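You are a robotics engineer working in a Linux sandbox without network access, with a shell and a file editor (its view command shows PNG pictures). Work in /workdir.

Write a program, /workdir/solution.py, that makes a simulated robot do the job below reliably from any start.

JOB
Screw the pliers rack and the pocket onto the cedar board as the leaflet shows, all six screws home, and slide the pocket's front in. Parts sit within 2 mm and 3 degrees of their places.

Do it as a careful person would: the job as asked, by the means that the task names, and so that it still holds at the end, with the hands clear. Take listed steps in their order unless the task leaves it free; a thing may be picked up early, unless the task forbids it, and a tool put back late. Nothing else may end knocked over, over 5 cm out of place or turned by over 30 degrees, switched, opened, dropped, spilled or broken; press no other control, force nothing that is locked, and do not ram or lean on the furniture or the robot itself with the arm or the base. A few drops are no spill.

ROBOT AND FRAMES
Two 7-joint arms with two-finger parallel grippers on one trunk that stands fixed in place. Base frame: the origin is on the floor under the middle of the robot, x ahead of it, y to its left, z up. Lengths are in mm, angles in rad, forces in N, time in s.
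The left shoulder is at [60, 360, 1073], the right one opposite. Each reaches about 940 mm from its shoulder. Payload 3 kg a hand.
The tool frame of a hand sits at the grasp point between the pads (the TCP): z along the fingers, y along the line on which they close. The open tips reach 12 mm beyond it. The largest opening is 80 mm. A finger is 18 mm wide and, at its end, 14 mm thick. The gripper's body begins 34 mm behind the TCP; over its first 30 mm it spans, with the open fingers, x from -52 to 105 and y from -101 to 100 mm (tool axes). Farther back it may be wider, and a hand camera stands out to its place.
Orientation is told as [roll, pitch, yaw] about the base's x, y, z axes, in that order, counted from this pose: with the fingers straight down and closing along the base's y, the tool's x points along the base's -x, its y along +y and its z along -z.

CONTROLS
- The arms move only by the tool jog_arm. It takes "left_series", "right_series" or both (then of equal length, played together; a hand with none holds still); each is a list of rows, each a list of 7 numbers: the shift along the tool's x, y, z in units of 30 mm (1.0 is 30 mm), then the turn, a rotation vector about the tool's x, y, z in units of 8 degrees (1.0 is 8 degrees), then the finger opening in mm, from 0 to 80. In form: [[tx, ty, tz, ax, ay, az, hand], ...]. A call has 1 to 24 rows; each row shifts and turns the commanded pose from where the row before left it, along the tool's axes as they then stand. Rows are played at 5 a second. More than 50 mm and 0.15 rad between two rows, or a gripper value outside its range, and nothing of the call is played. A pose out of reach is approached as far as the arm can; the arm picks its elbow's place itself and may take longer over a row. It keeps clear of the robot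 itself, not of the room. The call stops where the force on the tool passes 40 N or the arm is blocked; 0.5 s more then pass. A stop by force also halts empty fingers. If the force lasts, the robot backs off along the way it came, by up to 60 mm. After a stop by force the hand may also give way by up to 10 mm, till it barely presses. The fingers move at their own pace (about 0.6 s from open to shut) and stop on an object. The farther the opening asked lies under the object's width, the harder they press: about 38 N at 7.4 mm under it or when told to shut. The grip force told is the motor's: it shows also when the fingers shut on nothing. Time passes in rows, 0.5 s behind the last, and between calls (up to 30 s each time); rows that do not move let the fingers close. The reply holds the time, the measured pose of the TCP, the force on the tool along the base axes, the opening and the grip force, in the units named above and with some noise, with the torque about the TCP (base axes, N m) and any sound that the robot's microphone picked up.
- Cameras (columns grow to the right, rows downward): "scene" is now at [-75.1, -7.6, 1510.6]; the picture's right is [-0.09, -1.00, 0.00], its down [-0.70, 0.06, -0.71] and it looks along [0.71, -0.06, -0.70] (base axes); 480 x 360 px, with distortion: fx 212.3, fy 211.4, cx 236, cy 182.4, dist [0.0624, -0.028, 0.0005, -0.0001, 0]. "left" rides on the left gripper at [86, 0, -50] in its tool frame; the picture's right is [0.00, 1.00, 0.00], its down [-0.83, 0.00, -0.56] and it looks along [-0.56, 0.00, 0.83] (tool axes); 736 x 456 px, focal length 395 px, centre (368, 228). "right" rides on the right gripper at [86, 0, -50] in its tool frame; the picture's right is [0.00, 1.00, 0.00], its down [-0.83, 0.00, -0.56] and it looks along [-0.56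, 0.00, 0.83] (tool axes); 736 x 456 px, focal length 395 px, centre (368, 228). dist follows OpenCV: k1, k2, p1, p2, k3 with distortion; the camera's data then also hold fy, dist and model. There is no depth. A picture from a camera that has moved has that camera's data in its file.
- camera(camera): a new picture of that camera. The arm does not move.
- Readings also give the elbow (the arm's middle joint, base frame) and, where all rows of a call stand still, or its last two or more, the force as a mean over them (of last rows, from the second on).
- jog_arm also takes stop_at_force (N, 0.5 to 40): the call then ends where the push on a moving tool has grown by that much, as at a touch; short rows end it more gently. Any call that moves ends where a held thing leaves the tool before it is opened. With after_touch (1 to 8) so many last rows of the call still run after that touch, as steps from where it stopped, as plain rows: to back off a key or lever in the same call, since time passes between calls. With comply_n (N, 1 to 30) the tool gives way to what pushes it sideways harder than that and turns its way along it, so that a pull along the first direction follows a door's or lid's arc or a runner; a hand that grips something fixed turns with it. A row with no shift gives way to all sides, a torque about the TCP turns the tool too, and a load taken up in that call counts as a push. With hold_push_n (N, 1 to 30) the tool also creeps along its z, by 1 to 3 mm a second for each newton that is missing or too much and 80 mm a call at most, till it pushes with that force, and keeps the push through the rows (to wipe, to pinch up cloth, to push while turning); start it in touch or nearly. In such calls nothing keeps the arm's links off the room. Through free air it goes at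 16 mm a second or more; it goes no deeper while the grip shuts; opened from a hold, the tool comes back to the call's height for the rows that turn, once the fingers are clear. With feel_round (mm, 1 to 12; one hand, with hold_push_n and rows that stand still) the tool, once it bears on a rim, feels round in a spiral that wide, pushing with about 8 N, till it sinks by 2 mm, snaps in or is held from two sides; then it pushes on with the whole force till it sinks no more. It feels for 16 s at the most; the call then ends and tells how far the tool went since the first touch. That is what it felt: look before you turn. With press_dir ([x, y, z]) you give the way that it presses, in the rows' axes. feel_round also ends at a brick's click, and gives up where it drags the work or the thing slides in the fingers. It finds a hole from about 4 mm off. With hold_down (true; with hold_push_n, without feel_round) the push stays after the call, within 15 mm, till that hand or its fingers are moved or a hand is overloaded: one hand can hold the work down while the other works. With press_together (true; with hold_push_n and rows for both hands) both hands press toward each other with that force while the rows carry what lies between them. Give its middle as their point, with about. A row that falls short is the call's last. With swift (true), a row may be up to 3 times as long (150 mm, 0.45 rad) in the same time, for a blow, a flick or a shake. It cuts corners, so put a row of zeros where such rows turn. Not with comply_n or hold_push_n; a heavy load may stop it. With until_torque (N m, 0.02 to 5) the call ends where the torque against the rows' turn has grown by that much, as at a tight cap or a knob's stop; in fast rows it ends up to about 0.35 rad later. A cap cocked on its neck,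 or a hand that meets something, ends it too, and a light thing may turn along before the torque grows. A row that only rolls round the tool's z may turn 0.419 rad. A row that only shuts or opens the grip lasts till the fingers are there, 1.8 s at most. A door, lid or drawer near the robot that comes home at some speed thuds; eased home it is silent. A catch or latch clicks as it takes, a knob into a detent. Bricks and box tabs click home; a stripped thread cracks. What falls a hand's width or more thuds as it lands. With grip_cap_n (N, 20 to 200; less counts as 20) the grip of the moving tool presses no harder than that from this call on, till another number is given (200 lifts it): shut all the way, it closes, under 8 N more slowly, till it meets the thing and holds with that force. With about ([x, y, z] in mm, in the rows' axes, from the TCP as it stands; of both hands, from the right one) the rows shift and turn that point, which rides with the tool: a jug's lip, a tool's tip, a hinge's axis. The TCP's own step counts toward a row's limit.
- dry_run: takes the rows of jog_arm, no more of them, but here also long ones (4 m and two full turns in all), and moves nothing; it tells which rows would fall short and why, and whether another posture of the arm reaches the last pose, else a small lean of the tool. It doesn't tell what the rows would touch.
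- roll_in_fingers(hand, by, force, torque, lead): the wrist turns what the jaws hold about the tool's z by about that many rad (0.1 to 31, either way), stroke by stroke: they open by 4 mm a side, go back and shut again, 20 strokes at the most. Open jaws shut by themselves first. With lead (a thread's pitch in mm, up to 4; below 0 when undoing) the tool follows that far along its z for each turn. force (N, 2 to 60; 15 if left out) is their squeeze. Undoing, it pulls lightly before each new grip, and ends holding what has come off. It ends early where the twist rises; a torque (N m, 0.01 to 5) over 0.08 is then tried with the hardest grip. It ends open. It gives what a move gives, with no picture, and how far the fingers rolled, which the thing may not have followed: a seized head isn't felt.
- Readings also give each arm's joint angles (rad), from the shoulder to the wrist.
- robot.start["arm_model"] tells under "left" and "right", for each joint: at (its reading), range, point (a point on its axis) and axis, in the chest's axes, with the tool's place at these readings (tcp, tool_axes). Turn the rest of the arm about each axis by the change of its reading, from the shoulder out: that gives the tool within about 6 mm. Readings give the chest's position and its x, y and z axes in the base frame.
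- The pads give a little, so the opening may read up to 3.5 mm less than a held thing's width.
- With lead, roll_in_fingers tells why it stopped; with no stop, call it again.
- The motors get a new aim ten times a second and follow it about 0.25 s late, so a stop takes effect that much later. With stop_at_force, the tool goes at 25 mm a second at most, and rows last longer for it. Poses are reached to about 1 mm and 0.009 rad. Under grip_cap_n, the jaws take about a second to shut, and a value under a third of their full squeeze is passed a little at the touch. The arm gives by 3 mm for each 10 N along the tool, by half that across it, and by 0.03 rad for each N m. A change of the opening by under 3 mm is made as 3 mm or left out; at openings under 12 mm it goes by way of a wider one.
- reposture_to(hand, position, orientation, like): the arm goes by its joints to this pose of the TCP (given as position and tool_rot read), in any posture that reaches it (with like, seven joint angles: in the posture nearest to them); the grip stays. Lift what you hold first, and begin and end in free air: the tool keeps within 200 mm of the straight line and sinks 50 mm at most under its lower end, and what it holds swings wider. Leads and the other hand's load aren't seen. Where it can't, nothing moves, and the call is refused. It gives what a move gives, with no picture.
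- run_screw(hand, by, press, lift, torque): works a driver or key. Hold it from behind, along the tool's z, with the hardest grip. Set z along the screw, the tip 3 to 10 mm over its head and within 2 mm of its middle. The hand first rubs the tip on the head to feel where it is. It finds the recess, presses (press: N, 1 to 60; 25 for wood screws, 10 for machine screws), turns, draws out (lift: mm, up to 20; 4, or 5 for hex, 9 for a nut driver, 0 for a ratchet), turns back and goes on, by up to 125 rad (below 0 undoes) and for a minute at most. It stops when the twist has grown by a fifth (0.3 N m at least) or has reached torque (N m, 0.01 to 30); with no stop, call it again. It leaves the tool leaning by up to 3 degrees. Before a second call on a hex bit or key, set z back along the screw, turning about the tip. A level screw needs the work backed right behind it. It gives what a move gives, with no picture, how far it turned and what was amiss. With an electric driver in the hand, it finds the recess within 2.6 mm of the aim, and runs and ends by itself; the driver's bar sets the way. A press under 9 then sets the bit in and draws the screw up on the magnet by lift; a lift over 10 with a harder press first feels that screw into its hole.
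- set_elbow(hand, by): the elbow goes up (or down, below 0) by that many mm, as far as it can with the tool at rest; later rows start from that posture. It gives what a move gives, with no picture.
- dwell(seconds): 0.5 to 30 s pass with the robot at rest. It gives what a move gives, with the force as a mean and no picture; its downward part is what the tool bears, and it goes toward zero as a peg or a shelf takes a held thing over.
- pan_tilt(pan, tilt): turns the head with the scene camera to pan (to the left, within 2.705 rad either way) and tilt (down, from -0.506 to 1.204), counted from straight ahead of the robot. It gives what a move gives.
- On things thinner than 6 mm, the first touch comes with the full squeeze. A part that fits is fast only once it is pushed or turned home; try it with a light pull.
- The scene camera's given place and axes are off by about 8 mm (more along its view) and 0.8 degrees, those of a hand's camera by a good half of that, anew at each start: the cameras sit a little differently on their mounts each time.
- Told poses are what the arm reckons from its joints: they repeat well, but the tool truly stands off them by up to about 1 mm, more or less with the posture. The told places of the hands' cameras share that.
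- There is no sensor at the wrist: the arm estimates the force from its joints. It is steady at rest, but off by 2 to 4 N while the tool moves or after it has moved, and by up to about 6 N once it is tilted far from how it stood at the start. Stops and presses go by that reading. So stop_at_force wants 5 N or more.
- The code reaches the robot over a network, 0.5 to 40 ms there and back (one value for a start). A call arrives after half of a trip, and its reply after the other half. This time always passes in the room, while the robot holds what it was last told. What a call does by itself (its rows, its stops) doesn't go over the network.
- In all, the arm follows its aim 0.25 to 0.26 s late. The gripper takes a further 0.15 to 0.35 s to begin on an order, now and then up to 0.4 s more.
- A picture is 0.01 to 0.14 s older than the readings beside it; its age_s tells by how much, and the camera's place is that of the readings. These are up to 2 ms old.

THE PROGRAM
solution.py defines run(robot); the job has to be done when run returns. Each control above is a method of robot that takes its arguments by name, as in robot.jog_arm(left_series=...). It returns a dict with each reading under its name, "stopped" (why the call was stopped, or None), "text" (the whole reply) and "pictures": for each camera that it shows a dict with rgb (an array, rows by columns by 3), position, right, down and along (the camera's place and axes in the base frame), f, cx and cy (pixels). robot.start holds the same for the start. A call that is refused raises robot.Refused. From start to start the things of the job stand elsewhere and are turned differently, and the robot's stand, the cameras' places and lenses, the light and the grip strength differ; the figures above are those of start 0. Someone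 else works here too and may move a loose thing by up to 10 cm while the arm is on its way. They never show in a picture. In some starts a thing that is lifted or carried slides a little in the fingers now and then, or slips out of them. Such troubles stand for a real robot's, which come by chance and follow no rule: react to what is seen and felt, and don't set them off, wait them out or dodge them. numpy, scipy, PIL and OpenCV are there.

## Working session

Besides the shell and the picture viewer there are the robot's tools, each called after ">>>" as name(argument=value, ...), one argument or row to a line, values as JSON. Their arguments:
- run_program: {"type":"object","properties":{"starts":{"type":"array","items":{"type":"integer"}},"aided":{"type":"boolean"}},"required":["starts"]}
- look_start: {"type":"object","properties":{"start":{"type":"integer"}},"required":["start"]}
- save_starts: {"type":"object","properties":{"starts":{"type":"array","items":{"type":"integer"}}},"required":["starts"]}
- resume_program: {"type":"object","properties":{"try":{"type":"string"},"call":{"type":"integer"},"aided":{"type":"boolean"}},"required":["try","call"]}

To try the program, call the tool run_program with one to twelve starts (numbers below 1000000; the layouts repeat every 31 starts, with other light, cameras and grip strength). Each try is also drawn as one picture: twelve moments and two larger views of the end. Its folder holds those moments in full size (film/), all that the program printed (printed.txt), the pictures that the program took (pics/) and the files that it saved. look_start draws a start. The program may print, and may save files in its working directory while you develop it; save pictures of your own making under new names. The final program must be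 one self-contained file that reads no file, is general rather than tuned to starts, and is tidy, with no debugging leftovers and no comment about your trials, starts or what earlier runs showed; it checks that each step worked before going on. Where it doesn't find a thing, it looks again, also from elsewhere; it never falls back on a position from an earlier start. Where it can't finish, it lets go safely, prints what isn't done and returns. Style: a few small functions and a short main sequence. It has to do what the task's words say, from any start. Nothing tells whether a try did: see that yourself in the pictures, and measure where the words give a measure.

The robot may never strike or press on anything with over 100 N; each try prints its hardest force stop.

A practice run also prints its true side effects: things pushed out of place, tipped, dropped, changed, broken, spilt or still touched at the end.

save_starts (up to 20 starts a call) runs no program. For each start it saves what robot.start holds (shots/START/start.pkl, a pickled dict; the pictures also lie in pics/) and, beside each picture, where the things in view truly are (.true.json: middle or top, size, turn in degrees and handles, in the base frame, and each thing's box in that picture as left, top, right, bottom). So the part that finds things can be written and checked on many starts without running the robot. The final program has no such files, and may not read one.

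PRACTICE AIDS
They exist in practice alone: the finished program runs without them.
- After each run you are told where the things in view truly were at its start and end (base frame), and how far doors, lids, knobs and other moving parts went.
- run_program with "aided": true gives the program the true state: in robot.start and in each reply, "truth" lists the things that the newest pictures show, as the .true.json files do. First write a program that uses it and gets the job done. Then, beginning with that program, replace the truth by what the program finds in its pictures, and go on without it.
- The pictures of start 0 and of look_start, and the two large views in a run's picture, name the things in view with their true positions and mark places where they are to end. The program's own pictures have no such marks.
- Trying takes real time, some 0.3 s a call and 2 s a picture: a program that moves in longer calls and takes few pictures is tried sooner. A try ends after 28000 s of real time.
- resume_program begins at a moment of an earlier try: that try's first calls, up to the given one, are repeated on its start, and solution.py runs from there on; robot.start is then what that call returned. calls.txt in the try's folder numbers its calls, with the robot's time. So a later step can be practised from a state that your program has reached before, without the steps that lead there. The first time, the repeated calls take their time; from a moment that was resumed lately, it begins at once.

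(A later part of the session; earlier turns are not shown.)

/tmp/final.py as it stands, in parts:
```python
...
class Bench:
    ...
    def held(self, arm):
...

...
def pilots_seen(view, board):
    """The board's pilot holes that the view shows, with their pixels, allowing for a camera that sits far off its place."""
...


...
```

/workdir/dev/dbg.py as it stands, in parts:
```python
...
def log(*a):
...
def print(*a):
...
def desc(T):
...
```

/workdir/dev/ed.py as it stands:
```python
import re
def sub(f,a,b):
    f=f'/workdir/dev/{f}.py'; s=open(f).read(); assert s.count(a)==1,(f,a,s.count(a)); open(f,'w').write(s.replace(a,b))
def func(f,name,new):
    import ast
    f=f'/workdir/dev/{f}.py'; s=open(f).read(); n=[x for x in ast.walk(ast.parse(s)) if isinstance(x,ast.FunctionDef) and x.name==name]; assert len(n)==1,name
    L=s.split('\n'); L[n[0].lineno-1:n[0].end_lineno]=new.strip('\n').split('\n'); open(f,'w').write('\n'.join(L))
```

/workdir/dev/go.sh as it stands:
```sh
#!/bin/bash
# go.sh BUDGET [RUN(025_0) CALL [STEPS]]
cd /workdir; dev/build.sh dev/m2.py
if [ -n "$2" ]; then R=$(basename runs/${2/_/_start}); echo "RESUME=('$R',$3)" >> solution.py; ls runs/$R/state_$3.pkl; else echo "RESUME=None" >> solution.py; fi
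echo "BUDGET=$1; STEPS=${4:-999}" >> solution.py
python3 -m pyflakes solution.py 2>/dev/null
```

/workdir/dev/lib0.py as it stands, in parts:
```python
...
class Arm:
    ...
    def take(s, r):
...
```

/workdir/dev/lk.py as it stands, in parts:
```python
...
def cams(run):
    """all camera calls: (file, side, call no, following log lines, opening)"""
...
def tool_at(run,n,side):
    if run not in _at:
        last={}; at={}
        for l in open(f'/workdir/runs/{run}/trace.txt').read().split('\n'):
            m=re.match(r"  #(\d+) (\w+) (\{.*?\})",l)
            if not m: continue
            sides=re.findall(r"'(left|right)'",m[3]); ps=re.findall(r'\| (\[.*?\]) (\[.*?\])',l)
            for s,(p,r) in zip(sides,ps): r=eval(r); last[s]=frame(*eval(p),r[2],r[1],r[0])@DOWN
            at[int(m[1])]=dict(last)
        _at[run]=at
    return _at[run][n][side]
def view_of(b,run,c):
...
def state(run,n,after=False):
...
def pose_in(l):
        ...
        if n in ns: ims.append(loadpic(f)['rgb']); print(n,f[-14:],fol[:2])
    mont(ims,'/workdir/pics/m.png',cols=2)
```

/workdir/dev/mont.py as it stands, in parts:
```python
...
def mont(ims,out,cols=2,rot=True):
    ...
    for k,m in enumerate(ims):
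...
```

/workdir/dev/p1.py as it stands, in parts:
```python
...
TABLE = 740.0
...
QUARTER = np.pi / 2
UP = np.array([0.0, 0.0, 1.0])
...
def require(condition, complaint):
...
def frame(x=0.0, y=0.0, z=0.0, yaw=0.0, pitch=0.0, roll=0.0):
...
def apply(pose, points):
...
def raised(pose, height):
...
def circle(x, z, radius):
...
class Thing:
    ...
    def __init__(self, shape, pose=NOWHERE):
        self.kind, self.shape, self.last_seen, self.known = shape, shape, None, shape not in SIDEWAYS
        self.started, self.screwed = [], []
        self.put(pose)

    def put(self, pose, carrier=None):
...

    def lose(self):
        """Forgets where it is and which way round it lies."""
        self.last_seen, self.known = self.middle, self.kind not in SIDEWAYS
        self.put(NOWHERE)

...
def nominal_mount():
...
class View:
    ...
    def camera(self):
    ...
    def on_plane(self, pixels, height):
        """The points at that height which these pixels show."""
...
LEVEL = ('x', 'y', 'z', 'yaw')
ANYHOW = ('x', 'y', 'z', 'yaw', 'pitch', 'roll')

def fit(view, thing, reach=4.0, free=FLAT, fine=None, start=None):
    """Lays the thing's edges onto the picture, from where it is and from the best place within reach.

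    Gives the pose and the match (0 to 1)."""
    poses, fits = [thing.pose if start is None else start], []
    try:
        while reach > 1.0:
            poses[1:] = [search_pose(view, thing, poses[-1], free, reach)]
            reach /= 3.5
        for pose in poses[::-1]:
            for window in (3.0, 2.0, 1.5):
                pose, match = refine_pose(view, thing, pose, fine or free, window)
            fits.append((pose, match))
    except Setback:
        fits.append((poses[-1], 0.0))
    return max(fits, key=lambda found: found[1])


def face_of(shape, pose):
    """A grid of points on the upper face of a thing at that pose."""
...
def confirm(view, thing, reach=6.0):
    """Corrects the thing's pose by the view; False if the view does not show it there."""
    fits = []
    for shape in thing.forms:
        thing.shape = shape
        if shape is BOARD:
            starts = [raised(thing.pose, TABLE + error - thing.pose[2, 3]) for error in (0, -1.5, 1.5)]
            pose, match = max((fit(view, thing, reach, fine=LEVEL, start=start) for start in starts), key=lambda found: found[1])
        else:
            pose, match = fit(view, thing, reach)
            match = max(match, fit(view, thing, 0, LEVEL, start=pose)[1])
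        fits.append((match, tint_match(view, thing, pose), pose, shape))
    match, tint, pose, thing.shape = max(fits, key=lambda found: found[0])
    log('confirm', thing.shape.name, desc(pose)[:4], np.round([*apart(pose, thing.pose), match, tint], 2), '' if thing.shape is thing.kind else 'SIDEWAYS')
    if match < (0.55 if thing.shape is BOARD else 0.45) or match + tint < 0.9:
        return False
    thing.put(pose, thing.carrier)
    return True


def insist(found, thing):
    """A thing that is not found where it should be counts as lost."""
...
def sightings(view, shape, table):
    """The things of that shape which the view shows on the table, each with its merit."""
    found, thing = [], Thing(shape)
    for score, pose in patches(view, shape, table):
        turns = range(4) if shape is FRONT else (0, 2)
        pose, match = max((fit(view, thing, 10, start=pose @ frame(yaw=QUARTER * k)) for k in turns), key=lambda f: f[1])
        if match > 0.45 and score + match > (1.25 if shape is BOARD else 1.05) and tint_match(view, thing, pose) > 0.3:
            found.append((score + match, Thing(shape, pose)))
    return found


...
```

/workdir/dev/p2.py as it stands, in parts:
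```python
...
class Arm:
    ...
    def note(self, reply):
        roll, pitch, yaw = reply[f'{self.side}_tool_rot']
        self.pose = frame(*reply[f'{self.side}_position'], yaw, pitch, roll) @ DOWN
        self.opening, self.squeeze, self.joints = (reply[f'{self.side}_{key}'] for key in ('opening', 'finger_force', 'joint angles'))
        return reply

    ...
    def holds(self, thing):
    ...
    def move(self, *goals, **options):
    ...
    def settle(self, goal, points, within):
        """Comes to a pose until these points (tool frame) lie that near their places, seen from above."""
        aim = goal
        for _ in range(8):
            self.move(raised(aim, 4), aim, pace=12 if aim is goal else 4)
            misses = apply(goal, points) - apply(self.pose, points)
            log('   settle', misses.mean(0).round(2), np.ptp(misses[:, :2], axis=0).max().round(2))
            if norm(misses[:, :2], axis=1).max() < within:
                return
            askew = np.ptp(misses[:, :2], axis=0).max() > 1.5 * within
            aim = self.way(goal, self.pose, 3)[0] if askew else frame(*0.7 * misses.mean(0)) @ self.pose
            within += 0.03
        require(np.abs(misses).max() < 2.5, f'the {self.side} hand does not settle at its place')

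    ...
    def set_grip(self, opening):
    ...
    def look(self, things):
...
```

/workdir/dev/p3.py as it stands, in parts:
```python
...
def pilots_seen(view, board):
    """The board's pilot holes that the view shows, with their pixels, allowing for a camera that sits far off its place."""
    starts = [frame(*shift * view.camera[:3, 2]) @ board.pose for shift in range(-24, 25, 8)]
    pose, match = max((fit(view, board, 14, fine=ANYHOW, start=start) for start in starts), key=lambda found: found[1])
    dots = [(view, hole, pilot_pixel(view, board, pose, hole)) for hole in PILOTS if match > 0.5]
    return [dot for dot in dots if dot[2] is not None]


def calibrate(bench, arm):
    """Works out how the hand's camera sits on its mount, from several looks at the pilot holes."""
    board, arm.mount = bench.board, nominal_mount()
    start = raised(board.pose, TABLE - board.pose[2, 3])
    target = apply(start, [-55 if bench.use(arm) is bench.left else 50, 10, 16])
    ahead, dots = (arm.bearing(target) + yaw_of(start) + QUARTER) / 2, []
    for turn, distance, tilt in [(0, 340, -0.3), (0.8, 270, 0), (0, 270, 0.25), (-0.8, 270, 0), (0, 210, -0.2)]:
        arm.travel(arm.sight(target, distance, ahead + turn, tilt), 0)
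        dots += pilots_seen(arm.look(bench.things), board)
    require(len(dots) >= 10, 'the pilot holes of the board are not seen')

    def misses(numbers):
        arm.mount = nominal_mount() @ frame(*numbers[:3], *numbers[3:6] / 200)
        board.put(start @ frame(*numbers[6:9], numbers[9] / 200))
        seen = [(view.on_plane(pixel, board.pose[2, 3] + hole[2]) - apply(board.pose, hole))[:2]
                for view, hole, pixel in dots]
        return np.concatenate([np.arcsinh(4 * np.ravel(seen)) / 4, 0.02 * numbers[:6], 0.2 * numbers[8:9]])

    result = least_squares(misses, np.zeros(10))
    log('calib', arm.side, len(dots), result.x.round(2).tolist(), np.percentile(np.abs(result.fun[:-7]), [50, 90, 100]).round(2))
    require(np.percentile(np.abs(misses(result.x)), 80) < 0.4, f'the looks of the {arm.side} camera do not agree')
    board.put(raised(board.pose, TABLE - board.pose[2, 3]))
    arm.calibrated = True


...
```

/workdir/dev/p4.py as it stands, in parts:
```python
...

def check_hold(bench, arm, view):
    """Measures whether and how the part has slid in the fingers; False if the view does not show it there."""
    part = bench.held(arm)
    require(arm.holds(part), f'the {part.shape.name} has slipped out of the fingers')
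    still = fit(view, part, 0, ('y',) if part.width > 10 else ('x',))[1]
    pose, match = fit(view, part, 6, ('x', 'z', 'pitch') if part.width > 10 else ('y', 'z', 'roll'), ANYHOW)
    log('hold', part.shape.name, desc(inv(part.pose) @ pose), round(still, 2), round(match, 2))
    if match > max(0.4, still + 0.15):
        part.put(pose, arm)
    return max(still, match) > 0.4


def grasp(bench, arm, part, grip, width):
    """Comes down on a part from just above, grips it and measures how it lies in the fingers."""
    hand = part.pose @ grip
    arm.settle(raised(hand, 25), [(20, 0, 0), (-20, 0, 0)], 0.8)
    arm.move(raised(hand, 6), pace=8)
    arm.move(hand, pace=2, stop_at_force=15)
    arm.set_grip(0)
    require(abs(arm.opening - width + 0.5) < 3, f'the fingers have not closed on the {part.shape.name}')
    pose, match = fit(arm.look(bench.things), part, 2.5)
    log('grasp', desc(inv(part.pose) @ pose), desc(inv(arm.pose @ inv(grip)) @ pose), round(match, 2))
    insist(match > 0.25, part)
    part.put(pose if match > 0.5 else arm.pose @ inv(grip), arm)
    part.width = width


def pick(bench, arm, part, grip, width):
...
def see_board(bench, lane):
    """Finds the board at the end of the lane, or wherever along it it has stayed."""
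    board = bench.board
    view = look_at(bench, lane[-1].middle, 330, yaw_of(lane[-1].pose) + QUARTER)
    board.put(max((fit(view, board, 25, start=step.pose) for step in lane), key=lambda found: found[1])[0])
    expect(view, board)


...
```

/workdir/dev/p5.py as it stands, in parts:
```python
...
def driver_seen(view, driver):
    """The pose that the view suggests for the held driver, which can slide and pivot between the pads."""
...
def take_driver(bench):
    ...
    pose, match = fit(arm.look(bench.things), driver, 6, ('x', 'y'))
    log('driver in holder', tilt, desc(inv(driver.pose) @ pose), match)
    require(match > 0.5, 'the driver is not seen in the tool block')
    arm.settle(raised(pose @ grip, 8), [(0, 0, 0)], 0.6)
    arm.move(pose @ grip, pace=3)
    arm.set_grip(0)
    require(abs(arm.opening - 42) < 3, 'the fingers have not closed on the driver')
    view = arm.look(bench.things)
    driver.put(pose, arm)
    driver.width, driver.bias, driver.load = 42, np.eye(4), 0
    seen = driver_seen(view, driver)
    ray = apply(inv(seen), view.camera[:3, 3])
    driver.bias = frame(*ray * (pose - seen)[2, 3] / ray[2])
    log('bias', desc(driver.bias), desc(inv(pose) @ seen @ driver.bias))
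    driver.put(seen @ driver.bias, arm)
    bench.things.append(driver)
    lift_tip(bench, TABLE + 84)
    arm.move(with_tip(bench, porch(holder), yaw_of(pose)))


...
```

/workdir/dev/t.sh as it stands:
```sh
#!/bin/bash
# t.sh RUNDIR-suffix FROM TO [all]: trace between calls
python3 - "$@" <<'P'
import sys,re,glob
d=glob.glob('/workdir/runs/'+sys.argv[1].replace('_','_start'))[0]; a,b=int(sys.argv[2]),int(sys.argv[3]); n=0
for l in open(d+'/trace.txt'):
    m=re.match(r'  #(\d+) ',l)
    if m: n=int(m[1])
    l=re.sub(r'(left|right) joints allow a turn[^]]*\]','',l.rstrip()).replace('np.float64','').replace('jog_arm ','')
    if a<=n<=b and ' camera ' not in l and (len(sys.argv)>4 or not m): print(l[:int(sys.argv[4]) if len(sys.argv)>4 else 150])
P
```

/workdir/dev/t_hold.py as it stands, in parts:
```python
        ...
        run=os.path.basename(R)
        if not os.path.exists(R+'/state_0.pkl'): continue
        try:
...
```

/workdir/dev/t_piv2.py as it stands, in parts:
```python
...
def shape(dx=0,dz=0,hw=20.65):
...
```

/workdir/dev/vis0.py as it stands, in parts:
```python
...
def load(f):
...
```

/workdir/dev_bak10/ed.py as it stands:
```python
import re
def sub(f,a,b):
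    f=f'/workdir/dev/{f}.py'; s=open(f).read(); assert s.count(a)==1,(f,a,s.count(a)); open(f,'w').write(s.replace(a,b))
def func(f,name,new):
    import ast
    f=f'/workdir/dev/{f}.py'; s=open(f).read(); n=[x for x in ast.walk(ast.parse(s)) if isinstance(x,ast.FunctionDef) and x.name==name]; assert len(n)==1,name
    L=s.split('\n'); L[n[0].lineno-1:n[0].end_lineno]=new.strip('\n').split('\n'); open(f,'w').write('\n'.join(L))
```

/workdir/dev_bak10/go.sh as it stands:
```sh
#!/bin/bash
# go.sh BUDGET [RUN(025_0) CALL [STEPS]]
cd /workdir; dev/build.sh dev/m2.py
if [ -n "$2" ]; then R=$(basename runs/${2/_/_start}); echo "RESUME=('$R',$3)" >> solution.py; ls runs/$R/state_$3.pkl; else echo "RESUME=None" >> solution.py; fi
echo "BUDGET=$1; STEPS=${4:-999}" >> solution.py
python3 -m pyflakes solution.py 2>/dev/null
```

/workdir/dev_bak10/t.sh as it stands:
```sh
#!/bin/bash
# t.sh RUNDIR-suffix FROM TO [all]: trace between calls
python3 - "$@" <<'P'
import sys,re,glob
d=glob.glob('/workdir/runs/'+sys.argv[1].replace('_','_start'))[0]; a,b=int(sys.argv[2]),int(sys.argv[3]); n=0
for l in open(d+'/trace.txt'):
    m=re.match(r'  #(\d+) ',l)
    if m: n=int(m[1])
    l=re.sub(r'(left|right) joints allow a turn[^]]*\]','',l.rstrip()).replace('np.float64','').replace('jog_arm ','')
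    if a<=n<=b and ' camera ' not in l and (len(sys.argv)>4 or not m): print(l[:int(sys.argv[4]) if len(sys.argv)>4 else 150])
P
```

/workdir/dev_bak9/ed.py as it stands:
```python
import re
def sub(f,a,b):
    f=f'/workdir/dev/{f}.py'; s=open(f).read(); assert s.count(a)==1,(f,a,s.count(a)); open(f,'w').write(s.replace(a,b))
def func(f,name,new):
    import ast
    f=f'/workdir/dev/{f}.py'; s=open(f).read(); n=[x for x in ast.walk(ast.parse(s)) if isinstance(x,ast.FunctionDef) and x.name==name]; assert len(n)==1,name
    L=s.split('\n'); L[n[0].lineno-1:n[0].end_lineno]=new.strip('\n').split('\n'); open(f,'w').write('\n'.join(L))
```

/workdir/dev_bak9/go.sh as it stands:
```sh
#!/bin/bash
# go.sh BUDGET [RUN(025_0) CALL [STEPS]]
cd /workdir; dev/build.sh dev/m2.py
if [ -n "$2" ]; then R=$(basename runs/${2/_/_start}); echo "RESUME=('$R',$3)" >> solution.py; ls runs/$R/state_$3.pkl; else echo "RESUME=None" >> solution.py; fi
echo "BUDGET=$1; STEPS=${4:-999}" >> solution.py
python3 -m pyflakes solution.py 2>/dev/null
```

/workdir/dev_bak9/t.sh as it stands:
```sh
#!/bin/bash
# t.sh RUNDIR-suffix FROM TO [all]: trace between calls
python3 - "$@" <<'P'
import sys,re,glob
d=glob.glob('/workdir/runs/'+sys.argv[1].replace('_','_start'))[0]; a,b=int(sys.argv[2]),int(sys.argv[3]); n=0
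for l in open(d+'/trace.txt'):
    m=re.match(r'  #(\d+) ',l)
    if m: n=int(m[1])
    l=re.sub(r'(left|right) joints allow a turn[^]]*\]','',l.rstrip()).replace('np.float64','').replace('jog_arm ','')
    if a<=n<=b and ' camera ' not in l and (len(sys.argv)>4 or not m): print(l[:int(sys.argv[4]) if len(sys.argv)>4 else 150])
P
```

```bash
cd /workdir/dev; python3 - <<'E'
from ed import *
func('p4','check_hold','''
def check_hold(bench, arm, view):
    """Measures whether and how the part has slid in the fingers; False if the view does not show it there."""
    part = bench.held(arm)
    require(arm.holds(part), f'the {part.shape.name} has slipped out of the fingers')
    across, *sliding = ('y', 'x', 'z', 'pitch') if part.width > 10 else ('x', 'y', 'z', 'roll')
    start = part.pose @ inv(part.bias)
    still = fit(view, part, 0, [across], start=start)[1]
    pose, match = best_of(fit(view, part, reach, sliding, ANYHOW, start) for reach in (3, 7, 14))
    log('hold', part.shape.name, desc(inv(start) @ pose), round(still, 2), round(match, 2))
    if match > max(0.5, still + 0.15):
        part.put(pose @ part.bias, arm)
    return max(still, match) > 0.45
''')
func('p4','grasp','''
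def grasp(bench, arm, part, grip, width):
    """Comes down on a part from just above, grips it and measures how it lies in the fingers."""
    hand = part.pose @ grip
    arm.settle(raised(hand, 25), [(20, 0, 0), (-20, 0, 0)], 0.8)
    arm.move(raised(hand, 6), pace=8)
    arm.move(hand, pace=2, stop_at_force=15)
    arm.set_grip(0)
    require(abs(arm.opening - width + 0.5) < 3, f'the fingers have not closed on the {part.shape.name}')
    view = arm.look(bench.things)
    seen, match = fit(view, part, 4, ('x', 'y', 'z'), LEVEL)
    log('grasp', desc(inv(part.pose) @ seen), desc(inv(arm.pose @ inv(grip)) @ seen), round(match, 2))
    insist(match > 0.4, part)
    part.take(arm, width, seen, view.camera[:3, 2])
''')
sub('p1','''    def lose(self):''','''    def take(self, arm, width, seen, ray):
        """Notes how a hand holds it. Its height is known; the bias is by how much the camera errs along the ray."""
        self.width, self.bias = width, frame(*ray @ seen[:3, :3] * (self.pose - seen)[2, 3] / ray[2])
        self.put(seen @ self.bias, arm)

    def lose(self):''')
sub('p1','''        self.started, self.screwed = [], []
''','''        self.started, self.screwed, self.width, self.bias, self.load = [], [], 0.0, np.eye(4), 0.0
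''')
sub('p5','''    driver.put(pose, arm)
    driver.width, driver.bias, driver.load = 42, np.eye(4), 0
    seen = driver_seen(view, driver)
    ray = apply(inv(seen), view.camera[:3, 3])
    driver.bias = frame(*ray * (pose - seen)[2, 3] / ray[2])
    log('bias', desc(driver.bias), desc(inv(pose) @ seen @ driver.bias))
    driver.put(seen @ driver.bias, arm)
''','''    driver.take(arm, 42, pose, UP)
    seen = driver_seen(view, driver)
    driver.take(arm, 42, seen, (view.camera - seen)[:3, 3])
    log('bias', desc(driver.bias), desc(inv(pose) @ seen @ driver.bias))
''')
sub('p1','''def fit(view, thing, reach=4.0''','''def best_of(fits):
    return max(fits, key=lambda found: found[1])


def fit(view, thing, reach=4.0''')
sub('p1',"    return max(fits, key=lambda found: found[1])\n\n\ndef face_of","    return best_of(fits)\n\n\ndef face_of")
sub('p1',"max((fit(view, thing, reach, fine=LEVEL, start=start) for start in starts), key=lambda found: found[1])","best_of(fit(view, thing, reach, fine=LEVEL, start=start) for start in starts)")
sub('p1',"max((fit(view, thing, 10, start=pose @ frame(yaw=QUARTER * k)) for k in turns), key=lambda f: f[1])","best_of(fit(view, thing, 10, start=pose @ frame(yaw=QUARTER * k)) for k in turns)")
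sub('p3',"max((fit(view, board, 14, fine=ANYHOW, start=start) for start in starts), key=lambda found: found[1])","best_of(fit(view, board, 14, fine=ANYHOW, start=start) for start in starts)")
sub('p4',"max((fit(view, board, 25, start=step.pose) for step in lane), key=lambda found: found[1])[0]","best_of(fit(view, board, 25, start=step.pose) for step in lane)[0]")
sub('p2',"""        self.opening, self.squeeze, self.joints = (reply[f'{self.side}_{key}'] for key in ('opening', 'finger_force', 'joint angles'))
""","""        self.opening, self.squeeze = reply[f'{self.side}_opening'], reply[f'{self.side}_finger_force']
        self.push, self.joints = reply[f'{self.side}_wrist_force'][2], reply[f'{self.side}_joint angles']
""")
sub('p2',"""            misses = apply(goal, points) - apply(self.pose, points)
""","""            require(self.push < 8, f'the {self.side} hand bears on something')
            misses = apply(goal, points) - apply(self.pose, points)
""")
E
grep -h "^calib" ../runs/05[0-3]_*/trace.txt | awk '{print}' | python3 -c "
import sys,re,numpy as np
R=[]
for l in sys.stdin:
    m=re.match(r'calib (\w+) (\d+) (\[.*?\]) \[(.*?)\]',l); R.append((m[1],int(m[2]),eval(m[3]),[float(x) for x in m[4].split()]))
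a=np.array([r[3] for r in R]); print(len(R),np.percentile(a,[50,90,100],axis=0)); x=np.array([r[2] for r in R]); print(x.std(0).round(2))
for r in R:
    if r[3][1]>0.3: print(r)
"; grep -n "calib\|PRINT" ../runs/053_start201/trace.txt; ./t.sh 053_201 8 34 170 | cut -c1-170
```

```text
62 [[0.07  0.17  0.28 ]
 [0.119 0.298 0.468]
 [0.18  0.68  0.76 ]]
[2.97 2.94 5.05 1.01 1.18 0.79 2.78 3.29 0.68 1.1 ]
('left', 17, [3.98, -3.23, 0.73, 0.94, -1.11, -0.76, 0.82, -0.03, -0.26, -0.41], [0.14, 0.34, 0.44])
('right', 20, [4.02, -1.43, -5.87, -0.96, -0.26, 1.77, -5.79, -8.83, 0.61, 0.86], [0.12, 0.38, 0.55])
('left', 20, [3.46, 4.9, 4.28, 1.13, -1.21, 0.33, -0.32, 0.15, -1.88, -1.15], [0.09, 0.35, 0.51])
('left', 17, [-5.01, 1.69, -6.44, -2.19, 3.07, -0.42, 2.06, 1.1, 0.84, 4.39], [0.13, 0.68, 0.76])
('left', 17, [-4.63, 1.35, -6.73, -1.6, 2.29, -0.51, 2.6, 0.53, 1.05, 2.96], [0.18, 0.61, 0.75])
28:calib right 20 [0.23, -2.02, 2.45, -0.29, 0.44, -1.63, -1.65, 1.82, -0.58, -3.03] [0.06 0.11 0.16]
40:calib left 17 [-5.01, 1.69, -6.44, -2.19, 3.07, -0.42, 2.06, 1.1, 0.84, 4.39] [0.13 0.68 0.76]
41:PRINT Trying to get ready: the looks of the left camera do not agree.
69:calib right 20 [-0.2, -2.17, 2.39, -0.99, 0.78, -1.78, -0.32, -0.23, -0.38, 1.06] [0.07 0.15 0.25]
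81:calib left 17 [-4.63, 1.35, -6.73, -1.6, 2.29, -0.51, 2.6, 0.53, 1.05, 2.96] [0.18 0.61 0.75]
200:PRINT Trying to place the left spacer: the spacer is not where it should be.
  #9 {'right': 10} t=21.3 | [756.4, -152.3, 929.8] [0.005, -0.002, 0.834] F[0.7, -0.8, -0.6] T[0.36, 0.05, 0.16] o80.0 g0.1 J[0.1, 0.7, 0.3, 1.4, -0.2, 1.1, -0.4] 
  #11 {'right': 10} t=24.8 | [694.0, -106.8, 907.6] [0.002, -0.248, 0.038] F[0.0, -1.0, -0.2] T[0.17, -0.15, 0.17] o80.0 g0.0 J[0.3, 0.5, 0.1, 1.9, -0.2, 0.5, 0.5] 
  #13 {'right': 10} t=28.3 | [752.4, -57.8, 929.3] [-0.005, -0.004, -0.764] F[-0.4, -1.7, -0.5] T[0.17, -0.13, 0.19] o80.0 g0.1 J[0.4, 0.8, -0.0, 1.2, 0.0, 1.1, 1.2] 
  #15 {'right': 10} t=31.8 | [780.8, -104.2, 881.7] [0.002, 0.096, 0.037] F[-0.7, -0.8, -0.8] T[0.19, -0.12, 0.16] o80.0 g0.1 J[0.3, 1.0, 0.1, 1.0, -0.1, 1.3, 0.3] 
calib right 20 [0.23, -2.02, 2.45, -0.29, 0.44, -1.63, -1.65, 1.82, -0.58, -3.03] [0.06 0.11 0.16]
  #17 {'right': 15} t=36.1 | [560.9, -451.0, 1079.5] [0.0, 0.0, 0.005] F[-0.7, -0.3, 0.5] T[0.13, -0.12, 0.07] o80.0 g0.1 J[-0.1, -0.1, -0.0, 2.2, -0.0, 1.1, -0.2] 
  #18 {'left': 15} t=39.6 | [742.9, 31.2, 990.8] [0.007, 0.05, -0.358] F[0.8, 1.2, 0.1] T[-0.16, -0.03, 0.06] o80.0 g0.0 J[0.4, 0.8, 0.1, 1.0, -0.1, 1.3, 0.1] 
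  #20 {'left': 10} t=42.8 | [756.1, -37.0, 922.3] [0.0, -0.096, 0.443] F[0.4, 0.3, -0.1] T[-0.11, 0.02, 0.11] o80.0 g0.1 J[0.6, 1.0, -0.1, 0.9, -0.0, 1.2, 1.0] 
  #22 {'left': 10} t=46.0 | [730.3, 36.9, 908.3] [0.0, -0.251, -0.356] F[0.6, 1.4, 0.0] T[-0.16, -0.09, -0.08] o80.0 g0.1 J[0.4, 0.7, 0.1, 1.6, -0.1, 0.6, 0.2] 
  #24 {'left': 10} t=49.2 | [800.2, 67.3, 925.0] [0.002, -0.054, -1.154] F[-0.3, 0.1, 0.8] T[0.03, -0.06, -0.11] o80.0 g0.1 J[0.2, 1.0, 0.3, 0.9, -0.2, 1.2, -0.7] 
  #26 {'left': 10} t=52.5 | [788.4, 14.3, 876.5] [0.007, -0.093, -0.363] F[1.4, 0.4, 1.3] T[-0.01, 0.07, -0.03] o80.0 g0.0 J[0.4, 1.1, 0.1, 0.9, -0.1, 1.1, 0.1] 
calib left 17 [-5.01, 1.69, -6.44, -2.19, 3.07, -0.42, 2.06, 1.1, 0.84, 4.39] [0.13 0.68 0.76]
STATE 27
=== STEP get ready
  #28 {'left': 5} t=54.9 | [788.5, 14.3, 925.9] [0.007, -0.094, -0.356] F[1.7, 0.9, 1.3] T[-0.13, 0.14, 0.0] o80.0 g0.0 J[0.4, 1.0, 0.1, 0.9, -0.1, 1.1, 0.1] 
  #29 {'right': 2} t=55.8 | [561.4, -450.8, 1080.1] [0.0, 0.0, 0.005] F[-0.3, -0.7, -0.7] T[0.21, -0.08, -0.01] o80.0 g0.1 J[-0.1, -0.1, -0.0, 2.2, -0.0, 1.1, -0.2] 
  #30 {'left': 12, 'right': 12} t=58.9 | [541.5, 341.7, 1059.6] [-0.007, -0.248, -0.002] F[0.7, -0.2, 2.2] T[-0.05, 0.01, -0.04] o80.0 g0.0 J[0.1, -0.3, -0.0, 2.5, -0.0, 
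confirm board [805.6, -51.7, 740.1, -105.81] [2.07 0.02 0.96 0.78]
confirm tool block [810.9, -386.4, 740.0, -116.43] [3.19 0.   0.9  0.78]
confirm screw stand [600.2, -263.6, 740.0, -67.98] [2.58 0.   1.   0.77]
confirm pliers bar [642.8, -44.8, 740.0, -77.83] [2.17 0.   0.99 0.82]
confirm pocket front [786.1, 369.2, 740.0, -21.91] [11.26  0.02  0.94  0.76]
confirm spacer [610.2, 196.8, 740.0, 1.61] [6.18 0.02 0.96 0.85]
confirm spacer [619.0, 91.8, 740.0, -12.91] [8.79 0.03 0.98 0.81]
confirm grooved block [721.6, 174.7, 740.0, -175.63] [9.8  0.03 0.69 0.9 ]
confirm grooved block [734.5, 249.6, 740.0, 165.39] [9.52 0.02 0.95 0.89]
  #33 {'left': 6} t=61.4 | [559.5, 449.9, 1080.5] [0.0, 0.002, -0.003] F[1.5, 0.0, -0.6] T[-0.04, 0.04, -0.06] o80.0 g0.1 J[0.0, -0.1, -0.2, 2.2, -0.0, 1.1, -0.2] 
  #34 {'right': 11} t=64.2 | [744.2, -104.2, 1003.6] [-0.003, 0.201, 0.031] F[0.0, -0.9, -0.7] T[0.2, -0.2, -0.05] o80.0 g0.0 J[0.2, 0.8, 0.2, 0.9, -0.1, 1.6, 0.4] 
```

```bash
cd /workdir/dev; cat > t_cal3.py <<'E'
from lk import *
run='053_start201'; b=state(run,30); arm=b.left; arm.mount=nominal_mount(); board=b.board
start=raised(board.pose,TABLE-board.pose[2,3]); dots=[]; ims=[]
for c in cams(run):
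    if c[1]=='left' and 18<c[2]<28:
        v=view_of(b,run,c); d=pilots_seen(v,board); dots+=[(*x,c[2]) for x in d]
        im=v.image.clip(0,255).astype(np.uint8)
        for _,h,p in d: cv2.circle(im,tuple((p*16).astype(int)),9*16,(0,255,255),1,cv2.LINE_AA,4)
        ims.append(im)
def raw(numbers):
    arm.mount = nominal_mount() @ frame(*numbers[:3], *numbers[3:6] / 200)
    board.put(start @ frame(*numbers[6:9], numbers[9] / 200))
    return np.array([(view.on_plane(pixel, board.pose[2, 3] + hole[2]) - apply(board.pose, hole))[:2] for view, hole, pixel,_ in dots])
def misses(numbers): return np.concatenate([np.arcsinh(4 * np.ravel(raw(numbers))) / 4, 0.02 * numbers[:6], 0.2 * numbers[8:9]])
r=least_squares(misses,np.zeros(10)); print(r.x.round(2),r.cost)
for d,e in zip(dots,raw(r.x)): print(d[3],d[1],d[2].round(0),e.round(2))
mont(ims,'/workdir/pics/m.png',cols=2)
E
python3 t_cal3.py
```

```text
[-5.01  1.68 -6.43 -2.2   3.07 -0.42  0.    0.    0.83  0.02] 2.0518496617019752
19 [-145.   20.   16.] [467. 228.] [ 0.38 -0.09]
19 [-5. 20. 16.] [309. 240.] [ 0.07 -0.  ]
19 [66.  0. 16.] [224. 227.] [-0.1  0. ]
19 [146.   0.  16.] [134. 235.] [-0.1  -0.09]
21 [-145.   20.   16.] [444. 287.] [-0.71 -0.88]
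21 [-5. 20. 16.] [300. 194.] [-0.18 -0.04]
21 [66.  0. 16.] [215. 104.] [0.07 0.15]
23 [-145.   20.   16.] [498. 226.] [0.17 2.57]
23 [-5. 20. 16.] [302. 238.] [1.21 2.55]
23 [66.  0. 16.] [196. 226.] [1.51 2.05]
23 [146.   0.  16.] [ 87. 233.] [2.07 1.03]
25 [-145.   20.   16.] [474. 142.] [-0.05  0.37]
25 [-5. 20. 16.] [335. 273.] [ 0.   -0.05]
25 [66.  0. 16.] [264. 310.] [-0.2  0. ]
27 [-145.   20.   16.] [530. 227.] [-0.2   0.02]
27 [-5. 20. 16.] [281. 246.] [ 0.01 -0.13]
27 [66.  0. 16.] [144. 230.] [ 0.05 -0.39]
```

View /workdir/pics/m.png

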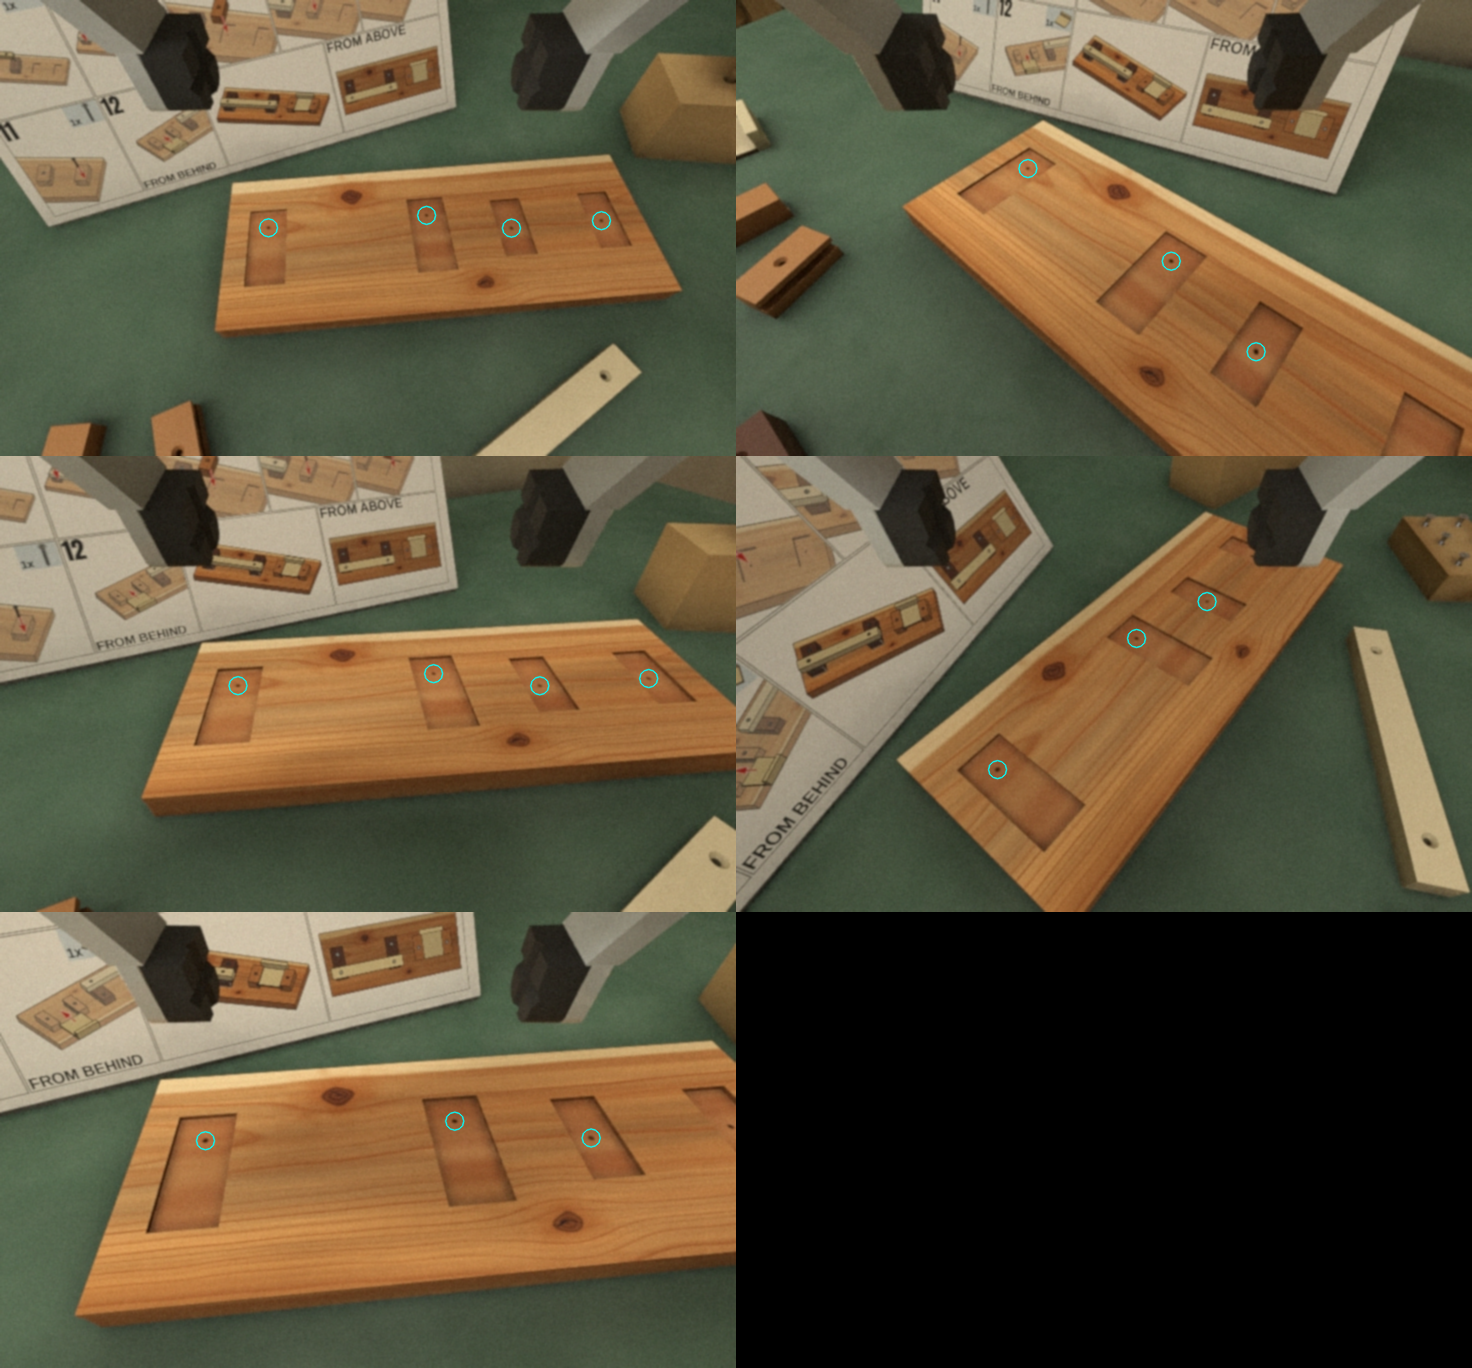

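```bash
cd /workdir/dev; cat > t_cal4.py <<'E'
from lk import *
import os
runs=[os.path.basename(R) for R in sorted(glob.glob('/workdir/runs/05[023]_*')) if os.path.exists(R+'/state_0.pkl')]
for run in runs:
  C=cams(run)
  for side in ('right','left'):
    k=next(i for i,c in enumerate(C) if any(l.startswith('calib '+side) for l in c[3]))
    b=state(run,30,True) if run!='053_start201' else state(run,30); arm=getattr(b,side); arm.mount=nominal_mount(); board=b.board
    L=open(f'/workdir/runs/{run}/trace.txt').read(); board.put(pose_in(re.search(r'found board (\[.*?\])',L)[1])); b.things[:]=[board]
    start=board.pose; dots=[]
    for c in C[k-4:k+1]: dots+=pilots_seen(view_of(b,run,c),board)
    def misses(numbers,s):
        arm.mount = nominal_mount() @ frame(*numbers[:3], *numbers[3:6] / 200)
        board.put(start @ frame(*numbers[6:9], numbers[9] / 200))
        seen=np.array([(view.on_plane(pixel, board.pose[2, 3] + hole[2]) - apply(board.pose, hole))[:2] for view, hole, pixel in dots])
        return np.concatenate([np.arcsinh(s * np.ravel(seen)) / s, 0.02 * numbers[:6], 0.2 * numbers[8:9]])
    r=least_squares(misses,np.zeros(10),args=[4]); x=np.zeros(10)
    for s in (0.3,4): r2=least_squares(misses,x,args=[s]); x=r2.x
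    if abs(r.cost-r2.cost)>0.002: print(run,side,len(dots),r.x.round(1),round(r.cost,2),r2.x.round(1),round(r2.cost,2),np.abs(r2.fun).max().round(2))
print(len(runs))
E
python3 t_cal4.py
```

```text
30
```

```bash
cd /workdir/dev; python3 - <<'E'
import glob,json,collections
c=collections.Counter(); fs=[]
for f in glob.glob('/workdir/runs/0[45]*/pics/000_[lr]*.json'):
    j=json.load(open(f)); c[tuple(sorted(j))]+=1; fs.append((j['f'],j['cx'],j['cy']))
print(c); print(collections.Counter(fs).most_common(5))
for f in sorted(glob.glob('/workdir/runs/053_start201/pics/0[12]*left.json'))[:8]: print(f[-14:],open(f).read().replace('\n','').replace(' ',''))
E
cat >> t_cal3.py <<'E'
r=least_squares(lambda n:np.concatenate([raw(n).ravel(),0.02*n[:6],0.2*n[8:9]]),np.zeros(10)); print(r.x.round(2)); print(raw(r.x).round(1).tolist())
r=least_squares(lambda n:np.concatenate([raw(n).ravel(),0.002*n[:6]]),np.zeros(10)); print(r.x.round(2)); print(raw(r.x).round(1).tolist())
E
python3 t_cal3.py | tail -4
```

```text
Counter({('age_s', 'along', 'cx', 'cy', 'down', 'f', 'position', 'right'): 116})
[((394.9, 368.0, 228.0), 116)]
/023_left.json {"position":[664.7,59.6,1045.3],"right":[0.3496,0.9368,0.0061],"down":[0.7994,-0.3017,0.5197],"along":[0.4887,-0.1768,-0.8544],"f":394.9,"cx":368.0,"cy":228.0,"age_s":0.03}
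/026_left.json {"position":[674.7,-76.4,964.0],"right":[-0.4293,0.9032,-0.0001],"down":[0.6952,0.3304,0.6384],"along":[0.5766,0.2739,-0.7698],"f":394.9,"cx":368.0,"cy":228.0,"age_s":0.025}
/028_left.json {"position":[640.9,69.5,935.3],"right":[0.3496,0.9369,-0.0006],"down":[0.6196,-0.2307,0.7502],"along":[0.7028,-0.2627,-0.6612],"f":394.9,"cx":368.0,"cy":228.0,"age_s":0.028}
[-5.78  2.43 -7.23 -2.59  3.36 -0.45 -0.02  0.45  1.77  1.05]
[[0.7, -0.5], [-0.0, -0.4], [-0.4, -0.3], [-0.6, -0.4], [-0.3, -1.2], [-0.1, -0.3], [-0.1, -0.1], [0.2, 2.2], [0.9, 2.1], [1.0, 1.6], [1.3, 0.5], [-0.2, -0.1], [-0.5, -0.5], [-0.9, -0.4], [-0.1, -0.5], [-0.3, -0.7], [-0.4, -0.9]]
[-5.8   2.87 -7.61 -2.64  3.38 -0.37 -0.    0.49  2.28  1.11]
[[0.7, -0.5], [0.0, -0.4], [-0.4, -0.3], [-0.6, -0.4], [-0.3, -1.2], [-0.1, -0.3], [-0.1, -0.1], [0.1, 2.2], [0.8, 2.1], [0.9, 1.6], [1.3, 0.5], [-0.2, -0.1], [-0.6, -0.5], [-1.0, -0.4], [-0.1, -0.5], [-0.2, -0.7], [-0.4, -1.0]]
```

```bash
cd /workdir/dev; python3 - <<'E'
from ed import *
sub('p3',"np.abs(misses(result.x)), 80)","np.abs(misses(result.x)), 70)")
E
cd ..; dev/go.sh 12
```

```text
(no output)
```

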